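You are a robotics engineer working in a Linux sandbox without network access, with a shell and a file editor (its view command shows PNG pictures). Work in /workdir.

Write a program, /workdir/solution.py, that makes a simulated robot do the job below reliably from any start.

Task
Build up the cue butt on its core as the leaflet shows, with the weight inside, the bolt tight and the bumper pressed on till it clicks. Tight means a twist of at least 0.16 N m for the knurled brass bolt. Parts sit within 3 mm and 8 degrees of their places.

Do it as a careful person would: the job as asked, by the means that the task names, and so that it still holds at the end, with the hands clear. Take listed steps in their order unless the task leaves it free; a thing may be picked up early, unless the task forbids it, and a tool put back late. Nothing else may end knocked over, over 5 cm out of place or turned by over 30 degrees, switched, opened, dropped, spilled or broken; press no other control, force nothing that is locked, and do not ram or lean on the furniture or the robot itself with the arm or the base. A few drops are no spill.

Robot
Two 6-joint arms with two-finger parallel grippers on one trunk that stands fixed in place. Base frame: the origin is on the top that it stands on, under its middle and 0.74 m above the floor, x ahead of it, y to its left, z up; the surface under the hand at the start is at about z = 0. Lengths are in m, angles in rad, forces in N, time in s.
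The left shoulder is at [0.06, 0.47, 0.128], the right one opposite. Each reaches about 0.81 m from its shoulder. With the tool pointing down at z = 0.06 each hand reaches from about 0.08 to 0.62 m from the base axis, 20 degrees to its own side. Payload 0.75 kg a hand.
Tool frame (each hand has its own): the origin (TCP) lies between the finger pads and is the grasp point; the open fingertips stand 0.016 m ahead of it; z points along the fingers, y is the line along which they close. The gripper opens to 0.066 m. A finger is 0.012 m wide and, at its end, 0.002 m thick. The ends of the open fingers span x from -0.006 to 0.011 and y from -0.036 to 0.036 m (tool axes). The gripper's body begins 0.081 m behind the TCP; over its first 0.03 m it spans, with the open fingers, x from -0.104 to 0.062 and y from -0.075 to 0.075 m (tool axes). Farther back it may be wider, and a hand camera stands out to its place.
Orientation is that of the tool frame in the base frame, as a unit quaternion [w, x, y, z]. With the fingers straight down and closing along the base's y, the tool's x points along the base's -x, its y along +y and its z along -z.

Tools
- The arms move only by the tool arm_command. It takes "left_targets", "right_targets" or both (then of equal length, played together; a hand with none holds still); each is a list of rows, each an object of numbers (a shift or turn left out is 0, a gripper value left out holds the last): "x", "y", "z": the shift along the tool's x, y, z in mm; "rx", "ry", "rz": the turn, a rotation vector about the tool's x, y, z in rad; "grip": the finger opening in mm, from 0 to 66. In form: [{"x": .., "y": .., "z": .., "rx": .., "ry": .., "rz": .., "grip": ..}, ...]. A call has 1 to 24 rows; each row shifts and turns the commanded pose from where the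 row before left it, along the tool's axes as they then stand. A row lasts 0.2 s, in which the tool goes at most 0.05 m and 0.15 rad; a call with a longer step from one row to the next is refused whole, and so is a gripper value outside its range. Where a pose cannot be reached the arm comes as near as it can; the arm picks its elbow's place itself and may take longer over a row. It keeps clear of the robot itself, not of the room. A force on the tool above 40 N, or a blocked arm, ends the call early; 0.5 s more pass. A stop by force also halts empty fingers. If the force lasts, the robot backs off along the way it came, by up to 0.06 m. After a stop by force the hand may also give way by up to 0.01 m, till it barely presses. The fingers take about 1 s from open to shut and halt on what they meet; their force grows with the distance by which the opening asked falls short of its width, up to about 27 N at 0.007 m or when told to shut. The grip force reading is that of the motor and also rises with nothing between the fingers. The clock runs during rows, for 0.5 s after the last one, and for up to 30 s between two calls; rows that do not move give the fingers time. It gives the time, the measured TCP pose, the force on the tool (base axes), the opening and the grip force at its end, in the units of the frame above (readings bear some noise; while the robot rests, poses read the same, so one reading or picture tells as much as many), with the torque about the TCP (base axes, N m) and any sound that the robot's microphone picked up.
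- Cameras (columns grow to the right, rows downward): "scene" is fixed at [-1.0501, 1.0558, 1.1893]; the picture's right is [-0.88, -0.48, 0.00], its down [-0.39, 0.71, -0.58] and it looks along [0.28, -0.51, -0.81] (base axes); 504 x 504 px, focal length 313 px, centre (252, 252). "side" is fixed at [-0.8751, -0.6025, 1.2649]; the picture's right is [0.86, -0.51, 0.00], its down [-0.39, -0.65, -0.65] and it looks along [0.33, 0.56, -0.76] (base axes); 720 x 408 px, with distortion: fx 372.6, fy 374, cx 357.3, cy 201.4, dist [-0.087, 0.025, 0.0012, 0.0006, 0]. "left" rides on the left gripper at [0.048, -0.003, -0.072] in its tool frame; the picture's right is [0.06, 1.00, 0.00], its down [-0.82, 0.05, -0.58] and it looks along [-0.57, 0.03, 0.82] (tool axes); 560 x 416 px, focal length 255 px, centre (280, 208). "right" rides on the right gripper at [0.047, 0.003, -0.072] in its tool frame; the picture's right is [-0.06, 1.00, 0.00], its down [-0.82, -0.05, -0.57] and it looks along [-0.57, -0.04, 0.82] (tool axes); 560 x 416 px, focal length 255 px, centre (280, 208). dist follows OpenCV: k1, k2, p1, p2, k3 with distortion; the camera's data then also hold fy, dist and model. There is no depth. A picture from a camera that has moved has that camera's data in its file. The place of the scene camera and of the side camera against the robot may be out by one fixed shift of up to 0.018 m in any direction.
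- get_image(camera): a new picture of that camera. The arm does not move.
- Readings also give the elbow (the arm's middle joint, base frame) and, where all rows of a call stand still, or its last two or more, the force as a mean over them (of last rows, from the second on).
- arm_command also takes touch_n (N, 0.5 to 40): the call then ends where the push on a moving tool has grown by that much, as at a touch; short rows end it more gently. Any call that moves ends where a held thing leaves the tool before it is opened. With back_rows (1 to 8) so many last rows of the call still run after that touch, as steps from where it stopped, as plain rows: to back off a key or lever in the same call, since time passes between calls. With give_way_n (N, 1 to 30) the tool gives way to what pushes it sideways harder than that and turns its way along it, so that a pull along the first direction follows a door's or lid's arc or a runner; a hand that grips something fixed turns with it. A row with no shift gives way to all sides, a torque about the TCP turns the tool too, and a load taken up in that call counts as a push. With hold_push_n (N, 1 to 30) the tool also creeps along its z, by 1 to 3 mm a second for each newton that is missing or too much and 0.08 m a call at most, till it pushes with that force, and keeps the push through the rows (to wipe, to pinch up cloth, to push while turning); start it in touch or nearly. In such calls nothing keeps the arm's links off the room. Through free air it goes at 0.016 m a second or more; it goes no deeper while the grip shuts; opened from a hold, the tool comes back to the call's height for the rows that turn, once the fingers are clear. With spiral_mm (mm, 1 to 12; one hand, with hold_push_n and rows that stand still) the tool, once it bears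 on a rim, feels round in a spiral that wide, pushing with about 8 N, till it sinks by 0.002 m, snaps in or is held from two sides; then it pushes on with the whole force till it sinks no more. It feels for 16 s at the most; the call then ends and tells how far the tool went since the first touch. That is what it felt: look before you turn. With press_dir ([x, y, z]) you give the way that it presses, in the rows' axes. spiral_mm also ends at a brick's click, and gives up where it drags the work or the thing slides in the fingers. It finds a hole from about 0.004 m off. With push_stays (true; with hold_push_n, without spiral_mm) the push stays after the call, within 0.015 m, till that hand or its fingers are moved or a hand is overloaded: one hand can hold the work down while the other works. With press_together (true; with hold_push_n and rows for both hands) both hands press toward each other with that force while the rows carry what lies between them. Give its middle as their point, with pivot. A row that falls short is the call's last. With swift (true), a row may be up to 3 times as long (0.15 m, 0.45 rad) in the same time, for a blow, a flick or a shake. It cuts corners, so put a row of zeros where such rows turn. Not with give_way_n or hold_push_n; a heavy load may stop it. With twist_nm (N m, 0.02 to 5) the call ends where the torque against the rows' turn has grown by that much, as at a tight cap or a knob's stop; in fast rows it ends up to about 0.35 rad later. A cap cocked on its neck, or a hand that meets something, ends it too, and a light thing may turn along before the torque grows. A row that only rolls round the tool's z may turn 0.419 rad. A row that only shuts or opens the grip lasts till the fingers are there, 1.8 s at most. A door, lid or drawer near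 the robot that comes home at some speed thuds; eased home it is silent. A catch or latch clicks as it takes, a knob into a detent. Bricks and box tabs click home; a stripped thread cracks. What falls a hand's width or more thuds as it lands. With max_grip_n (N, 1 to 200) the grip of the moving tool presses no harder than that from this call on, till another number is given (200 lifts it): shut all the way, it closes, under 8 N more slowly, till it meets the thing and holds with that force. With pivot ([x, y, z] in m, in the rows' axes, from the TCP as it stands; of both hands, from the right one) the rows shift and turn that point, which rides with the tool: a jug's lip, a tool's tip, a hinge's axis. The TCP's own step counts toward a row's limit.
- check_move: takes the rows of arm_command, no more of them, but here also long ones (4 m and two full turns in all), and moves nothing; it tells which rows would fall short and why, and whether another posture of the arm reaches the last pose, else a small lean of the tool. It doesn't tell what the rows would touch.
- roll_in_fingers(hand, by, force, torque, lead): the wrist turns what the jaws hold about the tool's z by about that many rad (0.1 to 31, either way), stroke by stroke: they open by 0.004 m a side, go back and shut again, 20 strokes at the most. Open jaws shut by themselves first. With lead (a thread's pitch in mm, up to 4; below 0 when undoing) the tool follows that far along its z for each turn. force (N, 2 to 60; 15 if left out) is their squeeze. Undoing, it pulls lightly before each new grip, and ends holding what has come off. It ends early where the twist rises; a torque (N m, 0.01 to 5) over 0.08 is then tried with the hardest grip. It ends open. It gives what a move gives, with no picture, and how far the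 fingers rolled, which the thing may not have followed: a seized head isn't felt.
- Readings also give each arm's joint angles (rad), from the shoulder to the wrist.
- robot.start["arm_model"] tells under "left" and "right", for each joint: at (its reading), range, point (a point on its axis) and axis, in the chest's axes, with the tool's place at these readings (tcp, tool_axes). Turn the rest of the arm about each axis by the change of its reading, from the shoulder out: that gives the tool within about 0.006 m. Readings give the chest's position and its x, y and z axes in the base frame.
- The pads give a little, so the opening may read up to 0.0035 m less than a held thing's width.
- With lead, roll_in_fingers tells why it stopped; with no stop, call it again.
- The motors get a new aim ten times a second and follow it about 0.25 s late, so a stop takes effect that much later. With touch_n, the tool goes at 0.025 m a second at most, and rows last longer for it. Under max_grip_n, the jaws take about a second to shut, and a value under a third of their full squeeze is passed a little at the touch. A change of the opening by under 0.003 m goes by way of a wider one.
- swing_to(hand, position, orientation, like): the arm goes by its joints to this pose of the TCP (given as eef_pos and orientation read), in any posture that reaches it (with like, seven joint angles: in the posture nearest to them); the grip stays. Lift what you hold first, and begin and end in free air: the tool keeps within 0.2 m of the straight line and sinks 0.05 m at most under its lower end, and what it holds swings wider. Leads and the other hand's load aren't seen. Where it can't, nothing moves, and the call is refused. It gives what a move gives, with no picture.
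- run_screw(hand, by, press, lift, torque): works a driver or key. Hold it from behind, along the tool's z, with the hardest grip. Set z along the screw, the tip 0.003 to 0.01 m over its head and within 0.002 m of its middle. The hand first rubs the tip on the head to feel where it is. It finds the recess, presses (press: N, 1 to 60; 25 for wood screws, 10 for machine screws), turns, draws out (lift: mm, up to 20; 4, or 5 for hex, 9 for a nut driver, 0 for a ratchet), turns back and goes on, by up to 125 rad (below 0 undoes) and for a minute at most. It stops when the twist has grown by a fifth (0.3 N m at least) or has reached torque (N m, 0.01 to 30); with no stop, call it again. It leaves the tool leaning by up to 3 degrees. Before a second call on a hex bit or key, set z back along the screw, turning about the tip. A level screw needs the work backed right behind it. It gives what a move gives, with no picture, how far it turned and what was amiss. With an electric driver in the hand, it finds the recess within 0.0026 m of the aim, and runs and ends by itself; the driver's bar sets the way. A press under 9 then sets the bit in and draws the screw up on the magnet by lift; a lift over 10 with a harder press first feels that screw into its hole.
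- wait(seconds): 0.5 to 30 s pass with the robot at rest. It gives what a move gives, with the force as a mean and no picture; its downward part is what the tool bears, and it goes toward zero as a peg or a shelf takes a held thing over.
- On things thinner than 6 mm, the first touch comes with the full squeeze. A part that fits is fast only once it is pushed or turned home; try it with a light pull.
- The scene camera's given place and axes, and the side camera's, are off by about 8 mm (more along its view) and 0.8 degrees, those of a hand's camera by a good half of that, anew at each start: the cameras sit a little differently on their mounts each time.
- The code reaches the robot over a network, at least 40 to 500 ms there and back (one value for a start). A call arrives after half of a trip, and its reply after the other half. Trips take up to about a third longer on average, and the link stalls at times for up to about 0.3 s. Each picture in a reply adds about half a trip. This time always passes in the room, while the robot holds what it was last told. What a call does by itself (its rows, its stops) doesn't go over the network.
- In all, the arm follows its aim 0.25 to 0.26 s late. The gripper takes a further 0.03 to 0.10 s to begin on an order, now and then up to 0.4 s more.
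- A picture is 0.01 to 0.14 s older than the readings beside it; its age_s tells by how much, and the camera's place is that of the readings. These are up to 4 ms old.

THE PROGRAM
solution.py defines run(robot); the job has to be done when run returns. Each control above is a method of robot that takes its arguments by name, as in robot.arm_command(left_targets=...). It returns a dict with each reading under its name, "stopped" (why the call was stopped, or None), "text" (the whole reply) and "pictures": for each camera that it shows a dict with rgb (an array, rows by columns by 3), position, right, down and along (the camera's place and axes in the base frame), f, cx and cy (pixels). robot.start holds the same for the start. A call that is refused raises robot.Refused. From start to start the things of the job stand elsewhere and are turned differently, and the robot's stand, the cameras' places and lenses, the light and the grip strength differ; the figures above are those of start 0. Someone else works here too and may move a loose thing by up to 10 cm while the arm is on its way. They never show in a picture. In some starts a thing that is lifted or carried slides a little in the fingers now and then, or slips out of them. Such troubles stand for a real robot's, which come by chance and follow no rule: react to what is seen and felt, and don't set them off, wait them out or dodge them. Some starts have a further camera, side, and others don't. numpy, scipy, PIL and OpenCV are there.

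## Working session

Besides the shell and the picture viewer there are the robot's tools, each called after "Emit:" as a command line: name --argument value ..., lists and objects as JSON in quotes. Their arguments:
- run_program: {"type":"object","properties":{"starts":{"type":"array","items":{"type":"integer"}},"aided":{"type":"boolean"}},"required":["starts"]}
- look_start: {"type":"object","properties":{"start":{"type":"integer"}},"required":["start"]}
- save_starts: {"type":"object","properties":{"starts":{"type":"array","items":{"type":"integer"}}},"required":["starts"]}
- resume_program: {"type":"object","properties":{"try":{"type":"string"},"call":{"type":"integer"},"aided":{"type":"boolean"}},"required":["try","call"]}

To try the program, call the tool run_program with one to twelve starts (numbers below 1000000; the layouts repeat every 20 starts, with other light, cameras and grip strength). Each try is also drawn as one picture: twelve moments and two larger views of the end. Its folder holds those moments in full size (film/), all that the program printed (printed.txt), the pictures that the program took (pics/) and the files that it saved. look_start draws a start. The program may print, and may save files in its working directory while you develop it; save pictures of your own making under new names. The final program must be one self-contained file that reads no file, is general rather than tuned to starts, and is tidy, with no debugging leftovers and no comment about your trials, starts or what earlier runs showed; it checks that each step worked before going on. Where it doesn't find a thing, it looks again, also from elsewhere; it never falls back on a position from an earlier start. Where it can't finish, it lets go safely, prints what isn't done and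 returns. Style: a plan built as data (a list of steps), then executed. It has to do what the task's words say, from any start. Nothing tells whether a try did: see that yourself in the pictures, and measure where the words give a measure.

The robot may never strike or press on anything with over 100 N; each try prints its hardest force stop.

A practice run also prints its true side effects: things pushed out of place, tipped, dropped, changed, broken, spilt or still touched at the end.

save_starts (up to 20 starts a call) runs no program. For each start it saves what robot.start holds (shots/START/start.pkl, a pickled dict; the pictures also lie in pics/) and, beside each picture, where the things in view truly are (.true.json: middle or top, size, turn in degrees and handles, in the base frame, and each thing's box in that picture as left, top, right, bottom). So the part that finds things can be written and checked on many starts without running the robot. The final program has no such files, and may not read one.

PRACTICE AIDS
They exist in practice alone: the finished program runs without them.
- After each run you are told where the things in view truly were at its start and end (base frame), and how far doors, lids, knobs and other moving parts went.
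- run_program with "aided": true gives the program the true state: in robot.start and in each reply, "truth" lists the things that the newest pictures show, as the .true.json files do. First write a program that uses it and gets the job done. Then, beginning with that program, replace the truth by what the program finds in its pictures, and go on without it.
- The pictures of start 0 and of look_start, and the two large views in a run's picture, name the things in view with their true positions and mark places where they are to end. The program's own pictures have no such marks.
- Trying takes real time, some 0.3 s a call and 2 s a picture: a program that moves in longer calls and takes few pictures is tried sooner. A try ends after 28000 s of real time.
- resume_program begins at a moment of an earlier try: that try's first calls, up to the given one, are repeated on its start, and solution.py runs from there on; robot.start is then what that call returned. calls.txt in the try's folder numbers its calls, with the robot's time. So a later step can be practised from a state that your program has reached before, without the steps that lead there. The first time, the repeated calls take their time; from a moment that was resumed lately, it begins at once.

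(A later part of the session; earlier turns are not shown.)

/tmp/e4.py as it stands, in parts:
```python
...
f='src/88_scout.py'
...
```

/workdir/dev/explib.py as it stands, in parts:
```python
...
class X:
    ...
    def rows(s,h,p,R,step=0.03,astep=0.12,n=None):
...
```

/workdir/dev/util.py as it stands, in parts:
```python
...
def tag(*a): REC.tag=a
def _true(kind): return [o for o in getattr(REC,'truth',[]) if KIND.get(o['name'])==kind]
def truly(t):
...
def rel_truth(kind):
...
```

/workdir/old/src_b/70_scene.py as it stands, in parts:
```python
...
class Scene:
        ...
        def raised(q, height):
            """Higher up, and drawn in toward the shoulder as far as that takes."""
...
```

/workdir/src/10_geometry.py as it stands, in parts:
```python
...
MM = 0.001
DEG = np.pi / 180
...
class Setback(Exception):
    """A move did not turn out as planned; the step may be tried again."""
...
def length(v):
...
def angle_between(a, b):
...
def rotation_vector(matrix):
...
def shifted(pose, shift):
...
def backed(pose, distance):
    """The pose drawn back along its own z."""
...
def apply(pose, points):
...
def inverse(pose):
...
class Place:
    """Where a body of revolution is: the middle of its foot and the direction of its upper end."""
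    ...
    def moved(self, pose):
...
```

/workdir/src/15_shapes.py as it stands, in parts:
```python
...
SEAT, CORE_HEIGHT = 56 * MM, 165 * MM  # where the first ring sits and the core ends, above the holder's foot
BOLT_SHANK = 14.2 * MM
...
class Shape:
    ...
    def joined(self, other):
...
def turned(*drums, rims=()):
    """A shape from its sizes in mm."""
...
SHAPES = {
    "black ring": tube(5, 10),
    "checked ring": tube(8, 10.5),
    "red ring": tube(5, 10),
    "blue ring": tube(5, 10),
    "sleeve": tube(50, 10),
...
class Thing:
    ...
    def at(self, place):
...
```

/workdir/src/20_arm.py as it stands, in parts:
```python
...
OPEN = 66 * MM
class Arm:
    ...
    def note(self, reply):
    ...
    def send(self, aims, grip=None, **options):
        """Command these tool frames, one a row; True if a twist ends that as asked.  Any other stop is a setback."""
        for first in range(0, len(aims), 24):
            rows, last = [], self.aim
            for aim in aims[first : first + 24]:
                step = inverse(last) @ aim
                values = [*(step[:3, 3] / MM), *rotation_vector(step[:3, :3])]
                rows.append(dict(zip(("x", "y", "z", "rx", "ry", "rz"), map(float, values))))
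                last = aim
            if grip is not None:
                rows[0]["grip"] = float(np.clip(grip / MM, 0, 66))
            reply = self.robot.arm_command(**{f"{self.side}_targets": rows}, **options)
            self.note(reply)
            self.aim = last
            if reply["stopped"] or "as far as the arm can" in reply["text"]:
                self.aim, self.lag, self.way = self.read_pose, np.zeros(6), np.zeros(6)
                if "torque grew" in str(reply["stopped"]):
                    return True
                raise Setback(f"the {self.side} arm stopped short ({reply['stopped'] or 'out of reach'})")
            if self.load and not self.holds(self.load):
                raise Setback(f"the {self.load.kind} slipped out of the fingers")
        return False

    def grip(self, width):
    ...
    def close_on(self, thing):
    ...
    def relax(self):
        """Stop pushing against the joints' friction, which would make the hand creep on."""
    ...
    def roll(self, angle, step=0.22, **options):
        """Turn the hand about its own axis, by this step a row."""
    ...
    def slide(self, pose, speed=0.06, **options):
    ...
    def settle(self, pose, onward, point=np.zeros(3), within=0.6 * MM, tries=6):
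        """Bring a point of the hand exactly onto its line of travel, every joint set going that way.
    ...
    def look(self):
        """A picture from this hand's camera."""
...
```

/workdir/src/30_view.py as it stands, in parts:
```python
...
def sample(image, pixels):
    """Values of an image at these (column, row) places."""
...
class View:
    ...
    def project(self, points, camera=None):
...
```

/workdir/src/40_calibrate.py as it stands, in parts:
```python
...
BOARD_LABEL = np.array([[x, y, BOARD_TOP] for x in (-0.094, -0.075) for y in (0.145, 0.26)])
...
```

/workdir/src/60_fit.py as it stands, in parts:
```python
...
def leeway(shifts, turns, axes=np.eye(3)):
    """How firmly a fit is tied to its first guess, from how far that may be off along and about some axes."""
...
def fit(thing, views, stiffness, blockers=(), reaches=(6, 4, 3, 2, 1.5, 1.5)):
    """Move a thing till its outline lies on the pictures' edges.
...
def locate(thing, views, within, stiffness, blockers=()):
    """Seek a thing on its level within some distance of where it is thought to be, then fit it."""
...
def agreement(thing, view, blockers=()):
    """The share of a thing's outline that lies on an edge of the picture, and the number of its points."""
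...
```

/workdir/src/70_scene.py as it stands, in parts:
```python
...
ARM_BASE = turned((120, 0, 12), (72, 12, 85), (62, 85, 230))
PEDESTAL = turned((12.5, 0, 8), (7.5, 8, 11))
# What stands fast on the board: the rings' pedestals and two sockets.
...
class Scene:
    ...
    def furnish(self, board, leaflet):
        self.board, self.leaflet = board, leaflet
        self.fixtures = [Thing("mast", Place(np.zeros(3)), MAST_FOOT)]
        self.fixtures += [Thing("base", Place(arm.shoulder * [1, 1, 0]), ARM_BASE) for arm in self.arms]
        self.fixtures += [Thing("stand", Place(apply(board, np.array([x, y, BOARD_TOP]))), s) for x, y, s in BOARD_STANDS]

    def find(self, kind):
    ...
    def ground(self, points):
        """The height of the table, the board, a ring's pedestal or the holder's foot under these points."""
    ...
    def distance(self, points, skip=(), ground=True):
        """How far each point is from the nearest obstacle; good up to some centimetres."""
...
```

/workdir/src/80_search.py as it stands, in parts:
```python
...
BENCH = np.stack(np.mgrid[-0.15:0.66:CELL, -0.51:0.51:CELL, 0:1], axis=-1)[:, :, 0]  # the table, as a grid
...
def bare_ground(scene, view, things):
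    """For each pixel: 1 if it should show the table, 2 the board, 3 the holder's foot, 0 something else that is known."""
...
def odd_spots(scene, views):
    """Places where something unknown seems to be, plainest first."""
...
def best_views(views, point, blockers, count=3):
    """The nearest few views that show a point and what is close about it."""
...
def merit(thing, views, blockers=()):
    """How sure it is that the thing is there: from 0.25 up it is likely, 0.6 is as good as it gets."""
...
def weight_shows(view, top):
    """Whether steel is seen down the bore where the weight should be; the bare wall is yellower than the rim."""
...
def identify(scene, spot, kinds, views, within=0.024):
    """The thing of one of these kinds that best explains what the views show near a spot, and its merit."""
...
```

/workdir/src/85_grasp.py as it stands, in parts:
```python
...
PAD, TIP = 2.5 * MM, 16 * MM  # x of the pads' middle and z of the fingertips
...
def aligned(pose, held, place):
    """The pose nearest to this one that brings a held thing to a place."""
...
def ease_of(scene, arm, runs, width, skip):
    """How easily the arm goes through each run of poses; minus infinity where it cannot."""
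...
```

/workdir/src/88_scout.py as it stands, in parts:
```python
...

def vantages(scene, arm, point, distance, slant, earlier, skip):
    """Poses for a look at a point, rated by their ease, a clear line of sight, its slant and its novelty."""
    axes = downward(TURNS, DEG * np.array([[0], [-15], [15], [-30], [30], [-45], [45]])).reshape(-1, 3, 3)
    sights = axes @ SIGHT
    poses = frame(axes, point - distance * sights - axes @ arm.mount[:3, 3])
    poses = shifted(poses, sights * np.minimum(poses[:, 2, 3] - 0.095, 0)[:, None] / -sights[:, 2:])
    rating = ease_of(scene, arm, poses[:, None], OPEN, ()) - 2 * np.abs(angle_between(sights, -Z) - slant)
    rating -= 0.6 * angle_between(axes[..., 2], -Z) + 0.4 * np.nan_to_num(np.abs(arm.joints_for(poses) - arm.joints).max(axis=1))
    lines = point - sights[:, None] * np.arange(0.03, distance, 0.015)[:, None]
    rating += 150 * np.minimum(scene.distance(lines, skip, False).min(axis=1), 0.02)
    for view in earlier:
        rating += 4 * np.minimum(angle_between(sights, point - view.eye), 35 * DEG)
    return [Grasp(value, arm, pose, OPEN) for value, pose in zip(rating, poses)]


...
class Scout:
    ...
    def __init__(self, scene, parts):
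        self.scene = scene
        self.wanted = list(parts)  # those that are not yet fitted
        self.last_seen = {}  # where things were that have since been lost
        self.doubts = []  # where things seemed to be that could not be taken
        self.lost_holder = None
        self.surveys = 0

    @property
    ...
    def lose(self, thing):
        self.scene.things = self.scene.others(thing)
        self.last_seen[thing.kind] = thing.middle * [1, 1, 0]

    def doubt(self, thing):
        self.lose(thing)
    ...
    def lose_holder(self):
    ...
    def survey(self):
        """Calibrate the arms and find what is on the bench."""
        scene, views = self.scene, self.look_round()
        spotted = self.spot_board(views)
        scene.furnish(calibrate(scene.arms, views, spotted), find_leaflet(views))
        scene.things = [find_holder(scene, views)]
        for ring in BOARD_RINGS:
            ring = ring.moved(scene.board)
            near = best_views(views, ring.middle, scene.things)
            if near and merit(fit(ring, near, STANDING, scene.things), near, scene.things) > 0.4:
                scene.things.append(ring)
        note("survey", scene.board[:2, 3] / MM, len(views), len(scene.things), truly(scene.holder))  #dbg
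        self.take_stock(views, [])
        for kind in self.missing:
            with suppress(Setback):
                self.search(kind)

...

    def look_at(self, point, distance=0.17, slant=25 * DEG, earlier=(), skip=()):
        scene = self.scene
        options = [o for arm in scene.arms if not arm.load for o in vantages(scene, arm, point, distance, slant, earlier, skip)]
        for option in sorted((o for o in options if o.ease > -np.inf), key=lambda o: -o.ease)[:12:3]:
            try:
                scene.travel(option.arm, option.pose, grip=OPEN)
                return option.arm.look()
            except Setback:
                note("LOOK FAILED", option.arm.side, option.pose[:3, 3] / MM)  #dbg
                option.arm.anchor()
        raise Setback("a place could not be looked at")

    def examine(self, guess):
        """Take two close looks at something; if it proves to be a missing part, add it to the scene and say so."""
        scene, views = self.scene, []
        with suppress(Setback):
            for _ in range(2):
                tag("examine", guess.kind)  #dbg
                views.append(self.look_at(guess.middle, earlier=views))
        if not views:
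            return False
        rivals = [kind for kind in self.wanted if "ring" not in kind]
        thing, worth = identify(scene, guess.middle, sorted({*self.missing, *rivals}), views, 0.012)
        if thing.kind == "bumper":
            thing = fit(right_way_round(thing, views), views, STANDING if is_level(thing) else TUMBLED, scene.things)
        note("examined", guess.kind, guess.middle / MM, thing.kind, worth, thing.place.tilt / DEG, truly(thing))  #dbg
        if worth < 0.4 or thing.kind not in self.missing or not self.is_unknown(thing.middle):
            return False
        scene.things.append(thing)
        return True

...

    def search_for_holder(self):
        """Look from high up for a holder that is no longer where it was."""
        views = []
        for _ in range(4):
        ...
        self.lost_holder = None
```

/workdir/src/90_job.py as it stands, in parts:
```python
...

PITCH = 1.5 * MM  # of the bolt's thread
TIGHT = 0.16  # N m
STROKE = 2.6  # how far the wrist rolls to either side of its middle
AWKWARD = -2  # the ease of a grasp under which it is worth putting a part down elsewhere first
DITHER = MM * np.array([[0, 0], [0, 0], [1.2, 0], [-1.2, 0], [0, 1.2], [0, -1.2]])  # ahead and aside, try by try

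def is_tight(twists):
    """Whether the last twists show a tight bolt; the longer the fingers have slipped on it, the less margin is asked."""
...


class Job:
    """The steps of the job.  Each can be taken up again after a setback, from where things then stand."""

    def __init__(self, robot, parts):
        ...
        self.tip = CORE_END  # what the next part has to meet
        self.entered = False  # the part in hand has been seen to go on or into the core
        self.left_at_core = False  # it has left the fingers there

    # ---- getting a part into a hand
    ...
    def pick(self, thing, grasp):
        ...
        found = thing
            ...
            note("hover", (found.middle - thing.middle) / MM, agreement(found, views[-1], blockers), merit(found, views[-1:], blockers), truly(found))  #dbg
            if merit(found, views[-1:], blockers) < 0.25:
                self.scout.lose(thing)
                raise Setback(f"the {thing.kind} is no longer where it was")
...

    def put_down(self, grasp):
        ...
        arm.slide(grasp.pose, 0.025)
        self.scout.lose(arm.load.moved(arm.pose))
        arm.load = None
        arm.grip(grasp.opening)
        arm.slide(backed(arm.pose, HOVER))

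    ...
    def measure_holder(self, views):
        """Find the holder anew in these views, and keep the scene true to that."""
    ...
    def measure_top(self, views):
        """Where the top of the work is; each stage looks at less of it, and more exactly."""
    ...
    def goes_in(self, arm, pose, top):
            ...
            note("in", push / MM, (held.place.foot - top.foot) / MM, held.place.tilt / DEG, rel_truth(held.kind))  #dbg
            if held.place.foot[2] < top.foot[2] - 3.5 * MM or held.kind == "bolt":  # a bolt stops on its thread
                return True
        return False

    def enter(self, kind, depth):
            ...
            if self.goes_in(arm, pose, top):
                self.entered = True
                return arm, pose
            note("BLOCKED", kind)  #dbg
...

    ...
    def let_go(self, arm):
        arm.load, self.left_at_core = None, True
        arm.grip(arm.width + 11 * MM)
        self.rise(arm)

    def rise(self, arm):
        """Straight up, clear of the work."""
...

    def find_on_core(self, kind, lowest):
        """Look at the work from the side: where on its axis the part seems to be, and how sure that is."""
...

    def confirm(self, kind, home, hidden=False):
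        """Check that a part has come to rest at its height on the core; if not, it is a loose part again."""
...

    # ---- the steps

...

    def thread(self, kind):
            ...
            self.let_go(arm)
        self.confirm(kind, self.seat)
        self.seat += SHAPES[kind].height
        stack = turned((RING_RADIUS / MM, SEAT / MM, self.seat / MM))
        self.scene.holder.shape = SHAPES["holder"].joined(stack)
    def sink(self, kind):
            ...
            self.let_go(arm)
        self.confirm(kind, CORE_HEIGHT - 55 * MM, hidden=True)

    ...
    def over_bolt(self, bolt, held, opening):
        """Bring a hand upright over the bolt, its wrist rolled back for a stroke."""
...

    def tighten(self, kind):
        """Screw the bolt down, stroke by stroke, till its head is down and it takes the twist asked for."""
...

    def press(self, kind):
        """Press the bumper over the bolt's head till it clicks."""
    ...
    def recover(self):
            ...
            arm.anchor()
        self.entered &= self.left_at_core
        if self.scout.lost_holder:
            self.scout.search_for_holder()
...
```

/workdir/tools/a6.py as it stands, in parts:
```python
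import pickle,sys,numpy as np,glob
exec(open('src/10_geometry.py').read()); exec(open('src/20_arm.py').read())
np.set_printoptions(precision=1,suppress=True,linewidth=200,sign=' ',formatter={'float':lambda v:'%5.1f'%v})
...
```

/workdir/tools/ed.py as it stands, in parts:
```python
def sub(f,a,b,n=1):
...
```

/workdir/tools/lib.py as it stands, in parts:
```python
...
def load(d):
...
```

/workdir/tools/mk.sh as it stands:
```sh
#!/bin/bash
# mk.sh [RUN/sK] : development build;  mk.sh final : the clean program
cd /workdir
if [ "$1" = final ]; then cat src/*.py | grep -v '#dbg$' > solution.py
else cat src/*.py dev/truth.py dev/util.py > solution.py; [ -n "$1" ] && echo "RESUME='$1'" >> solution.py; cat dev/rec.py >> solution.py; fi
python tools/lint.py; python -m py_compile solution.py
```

```bash
cd /workdir; cat > /tmp/e1.py <<'EOF'
import sys; sys.path.insert(0,'tools')
from ed import sub, between
A='src/20_arm.py'; J='src/90_job.py'; S='src/88_scout.py'; C='src/70_scene.py'
sub(A,'''                values = [*(step[:3, 3] / MM), *rotation_vector(step[:3, :3])]
                rows.append(dict(zip(("x", "y", "z", "rx", "ry", "rz"), map(float, values))))''',
'''                values = np.r_[step[:3, 3] / MM, rotation_vector(step[:3, :3])].round(8)
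                rows.append(dict(zip(("x", "y", "z", "rx", "ry", "rz"), values.tolist())))''')
s=open(J).read()
def rep(a,b):
    global s
    assert s.count(a)==1,(s.count(a),a)
    s=s.replace(a,b)
def span(a,b,new):
    global s
    i=s.index(a); j=s.index(b,i); s=s[:i]+new+s[j:]
span('PITCH = 1.5','STROKE = ','''TIGHT = 0.16  # N m
SNUG = 0.11  # N m; a twist that the bolt takes only once its head is down
''')
span('def is_tight(twists)','class Job:','')
rep('''        self.entered = False  # the part in hand has been seen to go on or into the core
        self.left_at_core = False  # it has left the fingers there
''','''        self.left_at_core = False  # the part in hand has left the fingers there
''')
rep('''            if merit(found, views[-1:], blockers) < 0.25:
                self.scout.lose(thing)''','''            if merit(found, views[-1:], blockers) < 0.05:
                self.scout.doubt(thing)''')
rep('''            if held.place.foot[2] < top.foot[2] - 3.5 * MM or held.kind == "bolt":  # a bolt stops on its thread
                return True
''','''            if length((held.place.foot - top.foot)[:2]) > 2.8 * MM:
                return False
            if held.place.foot[2] < top.foot[2] - 3.5 * MM or held.kind == "bolt":  # a bolt stops on its thread
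                return True
''')
rep('''                self.entered = True
''','')
rep('''        arm.load, self.left_at_core = None, True
''','''        self.scout.lose(arm.load.moved(arm.pose))
        arm.load, self.left_at_core = None, True
''')
span('    def find_on_core(','    # ---- the steps','''    # ---- checking it

    def scan_core(self, kind, home, views):
        """Add a view of the work from the side; how sure it is that a part rests at this height and has not stuck."""
        holder = self.scene.holder
        tag("check", kind)  #dbg
        view = self.scout.look_at(holder.place.point(home + SHAPES[kind].height), 0.18, 45 * DEG, views, [holder])
        views.append(view)
        holder, found = self.measure_holder([view]), []
        for height in np.arange(home - 2 * MM, holder.shape.height + 3 * MM, 2 * MM):
            part = fit(Thing(kind, holder.place.raised(height)), [view], leeway((1, 1, 0.7), 0.5), [holder], (3, 2, 1.5))
            found.append((merit(part, [view], [holder]), (part.place.foot - holder.place.foot)[2] - home, part))
        note("scan", kind, *["%.0f:%.2f" % (h / MM, m) for m, h, _ in found[:5] + sorted(found[5:], key=lambda f: -f[0])[:2]], rel_truth(kind))  #dbg
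        at_home = max([worth for worth, rise, _ in found if abs(rise) < 3 * MM], default=0)
        worth, _, part = max((entry for entry in found if entry[1] > 5 * MM), key=lambda e: e[0], default=(0, 0, None))
        if worth > max(at_home + 0.15, 0.5):
            self.left_at_core = False
            self.scene.things.append(part)
            raise Setback(f"the {kind} has stuck on its way")
        return at_home

    def rests_at(self, kind, home):
        views = []
        return any(self.scan_core(kind, home, views) > 0.22 for _ in range(3))

    def weight_is_in(self):
        self.scan_core("weight", CORE_HEIGHT - 30 * MM, [])
        holder, views = self.scene.holder, []
        for _ in range(3):
            tag("bore")  #dbg
            views.append(self.scout.look_at(holder.place.point(CORE_HEIGHT), 0.14, 8 * DEG, views, [holder], 4 * DEG))
            if weight_shows(views[-1], self.measure_top(views[-1:]).foot):
                return True
        return False

    def tick_off(self, kind, in_place):
        """A part that has been seen in its place is done with; any other is a loose part again."""
        self.left_at_core = False
        if not in_place:
            raise Setback(f"the {kind} is not in its place")
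        self.scout.wanted.remove(kind)

''')
rep('''        self.confirm(kind, self.seat)
        self.seat +=''','''        self.tick_off(kind, self.rests_at(kind, self.seat))
        self.seat +=''')
rep('''        self.confirm(kind, CORE_HEIGHT - 55 * MM, hidden=True)''','''        self.tick_off(kind, self.weight_is_in())''')
rep('''        self.entered = False
        self.confirm(kind, CORE_HEIGHT - 3 * MM)''','''        self.tick_off(kind, self.rests_at(kind, CORE_HEIGHT - 3 * MM))''')
rep('''        self.confirm(kind, self.seat)

    def clear''','''        self.tick_off(kind, self.rests_at(kind, self.seat))

    def clear''')
rep('''        self.entered &= self.left_at_core
''','')
span('    def tighten(self','    def press(self','''    def measure_bolt(self, arm):
        """The bolt, as the hand over it sees it, and the gap that is left under its head."""
        tag("stroke", "bolt")  #dbg
        holder, view = self.scene.holder, arm.look()
        home = Thing("bolt", holder.place.raised(self.seat - BOLT_SHANK))
        fits = [locate(home.shifted(gap * Z), [view], 7 * MM, leeway((2, 2, 4), 0.3)) for gap in (0, 4.5 * MM, 9 * MM)]
        bolt = max(fits, key=lambda found: agreement(found, view)[0])
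        note("stroke", *[((f.middle - home.middle) / MM, agreement(f, view)[0]) for f in fits], rel_truth("bolt"))  #dbg
        if agreement(bolt, view)[0] < 0.25:
            self.scout.lose_holder()
            raise Setback("the bolt's head was not made out")
        holder.place = Place(np.r_[bolt.place.foot[:2], holder.place.foot[2]])
        return bolt, (bolt.middle - home.middle)[2]

    def turn_bolt(self, arm, bolt, proof):
        """One stroke, pressing a little so that the holder stays put; True if the bolt resists.

        With a proof twist the stroke is short and slow, and the bolt has to resist that twist.
        """
        arm.relax()
        if not arm.close_on(bolt):
            return False
        arm.send([shifted(arm.aim, -4.5 * MM * Z)] * 2)
        before = arm.pose[:3, 3]  #dbg
        resists = arm.roll(0.6, 0.05, twist_nm=proof) if proof else arm.roll(STROKE - arm.read_joints[5], twist_nm=SNUG)
        note("turned", proof, resists, arm.read_joints[5], (before - bolt.place.point(BOLT_SHANK + TIP)) / MM, (arm.pose[:3, 3] - before) / MM, arm.width / MM, arm.reply[arm.side + "_gripper_force"], [o["yaw"] for o in _true("bolt")], rel_truth("bolt"))  #dbg
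        arm.relax()
        return resists

    def tighten(self, kind):
        """Screw the bolt down, stroke by stroke, till its head is down and it takes the twist asked for."""
        holder = self.scene.holder
        bolt = Thing(kind, holder.place.raised(CORE_HEIGHT - 6 * MM))
        held = bolt.at(Place(Z * (TIP + BOLT_SHANK + 4.5 * MM), -Z))  # on the axis of the wrist's roll
        opening, margin, proof = 2 * bolt.shape.radius + 12 * MM, 0.04, None
        arm = self.over_bolt(bolt, held, opening)
        for _ in range(20):
            bolt, gap = self.measure_bolt(arm)
            pose = aligned(arm.pose, held, Place(bolt.place.foot))
            arm.settle(backed(pose, 12 * MM), -Z)
            arm.slide(pose, 0.03)
            resists = self.turn_bolt(arm, bolt, proof)
            arm.grip(opening)
            arm.slide(shifted(arm.pose, 14 * MM * Z), learn=0)
            if resists and proof:
                if gap > 3 * MM:
                    raise Setback("the bolt has stuck on its way")
                self.tip = replace(SHAPES[kind].raised(self.seat - BOLT_SHANK), lowest=self.seat + 1 * MM)
                holder.shape = holder.shape.joined(self.tip)
                self.rise(arm)
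                return
            if proof:  # the fingers may be slipping before they get to that twist
                margin /= 2
            proof = TIGHT + margin if resists else None
            arm.roll(-STROKE - arm.read_joints[5])
        raise Setback("the bolt does not come tight")

''')
open(J,'w').write(s)

s=open(S).read()
rep('''def vantages(scene, arm, point, distance, slant, earlier, skip):''','''def vantages(scene, arm, point, distance, slant, earlier, skip, stray):''')
rep('''    rating = ease_of(scene, arm, poses[:, None], OPEN, ()) - 2 * np.abs(angle_between(sights, -Z) - slant)
''','''    astray = np.abs(angle_between(sights, -Z) - slant)
    rating = ease_of(scene, arm, poses[:, None], OPEN, ()) - np.where(astray < stray, 2 * astray, np.inf)
''')
rep('''slant=25 * DEG, earlier=(), skip=()):
        scene = self.scene
        options = [o for arm in scene.arms if not arm.load for o in vantages(scene, arm, point, distance, slant, earlier, skip)]
''','''slant=25 * DEG, earlier=(), skip=(), stray=np.pi):
        """A view of a point, unlike the earlier ones, whose slant strays by this much at most."""
        scene, free = self.scene, [arm for arm in self.scene.arms if not arm.load]
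        options = [o for arm in free for o in vantages(scene, arm, point, distance, slant, earlier, skip, stray)]
''')
rep('''        self.lost_holder = None
        self.surveys = 0
''','''        self.finds = []  # things that have been looked at closely, each with its merit
        self.looks = 0  # how often each cell of the bench has been searched since a thing was last lost
        self.lost_holder = None
        self.surveys = self.vain_searches = 0
''')
rep('''        self.last_seen[thing.kind] = thing.middle * [1, 1, 0]
''','''        self.last_seen[thing.kind] = thing.middle * [1, 1, 0]
        self.finds, self.looks = [], 0
''')
rep('''        self.take_stock(views, [])
''','''        self.take_stock(views, [], 14)
        self.accept(0.35)
''')
span('''        if worth < 0.4 or thing.kind not in self.missing''','    def search_for_holder','''        self.finds.append((worth, thing))
        return self.accept(0.4)

    def accept(self, least):
        """Take the likeliest finds for the missing parts, if they have this merit; True if there are any."""
        count = len(self.scene.things)
        for worth, thing in sorted(self.finds, key=lambda find: -find[0]):
            if worth > least and thing.kind in self.missing and self.is_unknown(thing.middle):
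                note("accepted", thing.kind, worth, truly(thing))  #dbg
                self.scene.things.append(thing)
        return len(self.scene.things) > count

    def is_unknown(self, point):
        """Whether nothing known stands at a point, and it has not led astray twice."""
        scene = self.scene
        probe = np.r_[point[:2], max(point[2] + 4 * MM, scene.ground(point) + 8 * MM)]
        local = apply(inverse(scene.board), point)[:2]
        on_label = np.all((local > BOARD_LABEL[0, :2]) & (local < BOARD_LABEL[-1, :2]))
        doubts = sum(length((point - doubt)[:2]) < 0.015 for doubt in self.doubts)
        return scene.distance(probe[None], ground=False)[0] > 4 * MM and not on_label and doubts < 2

    def take_stock(self, views, examined, patience):
        """Look into what the views show that might be a missing part, the plainest first."""
        scene, spots, tried, bar = self.scene, odd_spots(self.scene, views), [], 0.25
        while spots and self.missing and patience:
            spot = spots.pop(0)
            near = best_views(views, spot, scene.things, 4)
            if not near or not self.is_unknown(spot) or any(length((spot - other)[:2]) < 8 * MM for other in tried):
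                continue
            tried.append(spot)
            guess, worth = identify(scene, spot, self.missing, near)
            note("spot", spot / MM, guess.kind, worth)  #dbg
            if worth > bar and self.is_unknown(guess.middle) and all(length(guess.middle - p) > 0.012 for p in examined):
                examined.append(guess.middle)
                if self.examine(guess):
                    spots = odd_spots(scene, views)
                    continue
                bar += 0.04
            patience -= 1

    def search(self, kind):
        """Look over the bench, outward from where a part was last seen; the longer it takes, the less merit will do."""
        scene, views, examined = self.scene, [], []
        start = self.last_seen.get(kind, scene.board[:3, 3])
        covered = scene.distance(BENCH + 0.01 * Z, ground=False) < 0.005
        for least in (0.35, 0.31, 0.28, 0.26, 0.25, 0.25):
            if kind not in self.missing or self.vain_searches > 3:
                break
            for _ in range(3):
                done = covered | (self.looks >= 2)
                point = BENCH[np.unravel_index((length(BENCH - start) + done).argmin(), done.shape)]
                self.looks += 1.0 * (length(BENCH - point) < 0.04)
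                with suppress(Setback):
                    tag("search", kind)  #dbg
                    view = self.look_at(point + 0.01 * Z, 0.3, earlier=views[-1:])
                    shown = np.float32(bare_ground(scene, view, scene.things) > 0)
                    self.looks += sample(shown, view.project(BENCH + 0.01 * Z)) * (length(BENCH - view.eye) < 0.42)
                    views.append(view)
            if views:
                self.take_stock(views[-6:], examined, 8)
            self.accept(least)
        if kind in self.missing:
            self.doubts.clear()
            self.vain_searches += 1
            if self.vain_searches % 2 == 0:
                self.looks = 0
            raise Setback(f"the {kind} was not found")

''')
open(S,'w').write(s)

s=open(C).read()
rep('''PEDESTAL = turned''','''BASE_PLATE = turned((85, 0, 20))
PEDESTAL = turned''')
rep('''        self.fixtures += [Thing("base", Place(arm.shoulder * [1, 1, 0]), ARM_BASE) for arm in self.arms]
''','''        for foot in (arm.shoulder * [1, 1, 0] for arm in self.arms):
            self.fixtures += [Thing("base", Place(foot), ARM_BASE), Thing("base", Place(foot - 0.11 * X), BASE_PLATE)]
''')
open(C,'w').write(s)
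EOF
python /tmp/e1.py && tools/mk.sh; cat tools/t40.py | head -60; ls tools
```

```text
# kinematic mock: routes and grasps on every layout
from lib import *
from truths import truth_of
class Mock:
    class Refused(Exception): pass
    def __init__(s,n): s.start=pickle.load(open(f'/workdir/shots/{n}/start.pkl','rb')); s.rows=0
def follow(self,path,learn=0,grip=None,**k):
    self.robot.rows+=len(path); self.read_joints=np.array(path[-1])-self.offset
    if self.room(path[-1])<-0.001: print('   beyond range',self.side,path[-1])
    if grip is not None: self.width=grip
Arm.follow=follow; Arm.anchor=lambda s:0
KIND['silver clamp cup']='cap'
for n in map(int,sys.argv[1:]):
    t0=time.time(); R=Mock(n); job=Job(R,PARTS); sc=job.scene; rng=np.random.default_rng(n)
    views=[]
    for arm in sc.arms:
        for x,y,yaw,lean in SURVEY:
            pose=frame(downward(yaw*DEG*arm.sign,lean*DEG),np.array([x,y*arm.sign,PARKED[2]]))
            if arm.room(arm.joints_for(pose))>-.1:
                try: sc.travel(arm,pose); views.append(View(arm,R.start['pictures'][arm.side]))
                except Setback as e: print('  survey',x,y,e)
    T=list(truth_of(n).values()); ts=truth_scene(sc.arms,T)
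    for arm in sc.arms[::-1]:
        for k in range(3):
            p=board_vantage(sc,arm,ts.board,[v for v in views if v.arm is arm]); sc.travel(arm,p); views.append(View(arm,R.start['pictures'][arm.side]))
            if len(sys.argv)<4: print('  bv',arm.side,p[:3,3],p[:3,2],views[-1].shows(apply(ts.board,RING_MIDDLES)).sum())
    sc.furnish(ts.board,ts.leaflet); things=[]
    for t,o in zip(ts.things,[o for o in T if o['name'] in KIND]):
        if 'ring' in t.kind: continue
        a=o['tilt']*DEG; things.append(t.pointed(np.cos(a)*Z+np.sin(a)*heading(rng.uniform(0,7))))
    sc.things=things+[r.moved(sc.board) for r in BOARD_RINGS]
    for arm in sc.arms: arm.offset=rng.normal(size=6)*np.array([1,1,1,2,1,2])*DEG
    out=[]; r0=R.rows
    for kind,depth in [('black ring',.06),('checked ring',.06),('black ring',.06),('sleeve',.06),('black ring',.036),('checked ring',.03),('black ring',.023),('red ring',.018),('cap',.013),('weight',.015),('bolt',.006),('bumper',.013)]:
        if not sc.find(kind): out.append(kind[:3]+'?'); continue
        try:
            g,th=max([(direct_grasp(sc,t,depth),t) for t in sc.find(kind)],key=lambda o:o[0].ease); s='%s%.1f'%(kind[:3],g.ease)
            if 'ring' not in kind:
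                for k in range(2): views.append(0); opts=[o for arm in sc.arms for o in vantages(sc,arm,th.middle,.17,25*DEG,(),())]; o=easiest(opts); sc.travel(o.arm,o.pose,grip=OPEN)
            for k in range(3):
              if g.ease<AWKWARD:
                f,there=relay(sc,th,depth,g.ease+1)
                if there:
                    sc.travel(f.arm,shifted(f.pose,-HOVER*f.way),grip=f.opening); sc.things.remove(th); f.arm.slide(f.pose); f.arm.load=th.moved(inverse(f.pose)); f.arm.width=2*th.shape.radius; f.arm.slide(shifted(f.pose,.03*Z))
                    d=grasp_to_put_down(sc,f.arm,there); sc.travel(f.arm,shifted(d.pose,.03*Z)); f.arm.slide(d.pose); f.arm.load=None; f.arm.slide(backed(d.pose,HOVER)); th=there; sc.things.append(th)
                    g=direct_grasp(sc,th,depth); s+='>R(%.1f,T%d)%.1f'%(f.ease,there.place.tilt/DEG,g.ease)
            if g.ease>-np.inf:
                a=g.arm; sc.travel(a,shifted(g.pose,-HOVER*g.way),grip=g.opening); a.slide(g.pose); sc.things.remove(th); a.load=th.moved(inverse(g.pose)); a.width=2*th.shape.radius; a.slide(shifted(g.pose,.03*Z))
                v=View(a,R.start['pictures'][a.side]); c=grasp_at_core(sc,a,a.load,depth)
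                for p in sightings(sc,v,c.pose): sc.travel(a,p)
                a.slide(shifted(c.pose,.012*Z)); a.load=None; a.slide(shifted(c.pose,.03*Z))
                o=easiest([o for arm in sc.arms for o in vantages(sc,arm,sc.holder.place.point(.15),.18,45*DEG,(),[sc.holder])]); sc.travel(o.arm,o.pose,grip=OPEN)
            out.append(s)
        except Setback as e:
            out.append(s+'!'+str(e))
            for a in sc.arms: a.load=None
    print(n,'rows',r0,R.rows-r0,'t%.0f'%(time.time()-t0),*out,flush=True)
a1.py
a2.py
a3.py
a4.py
a5.py
a6.py
all.py
cal.py
cal2.py
crop.py
ed.py
fing.py
lib.py
lint.py
mk.sh
mkx.sh
mont.py
ov.py
prof.py
replay.py
sheet.py
t1.py
t10.py
t11.py
t12.py
t13.py
t14.py
t15.py
t16.py
t17.py
t2.py
t20.py
t21.py
t22.py
t23.py
t24.py
t25.py
t26.py
t27.py
t28.py
t29.py
t3.py
t30.py
t31.py
t32.py
t33.py
t34.py
t35.py
t4.py
t40.py
t41.py
t42.py
t5.py
t50.py
t51.py
t52.py
t53.py
t54.py
t55.py
t56.py
t57.py
t6.py
t7.py
t8.py
t9.py
truths.py
```

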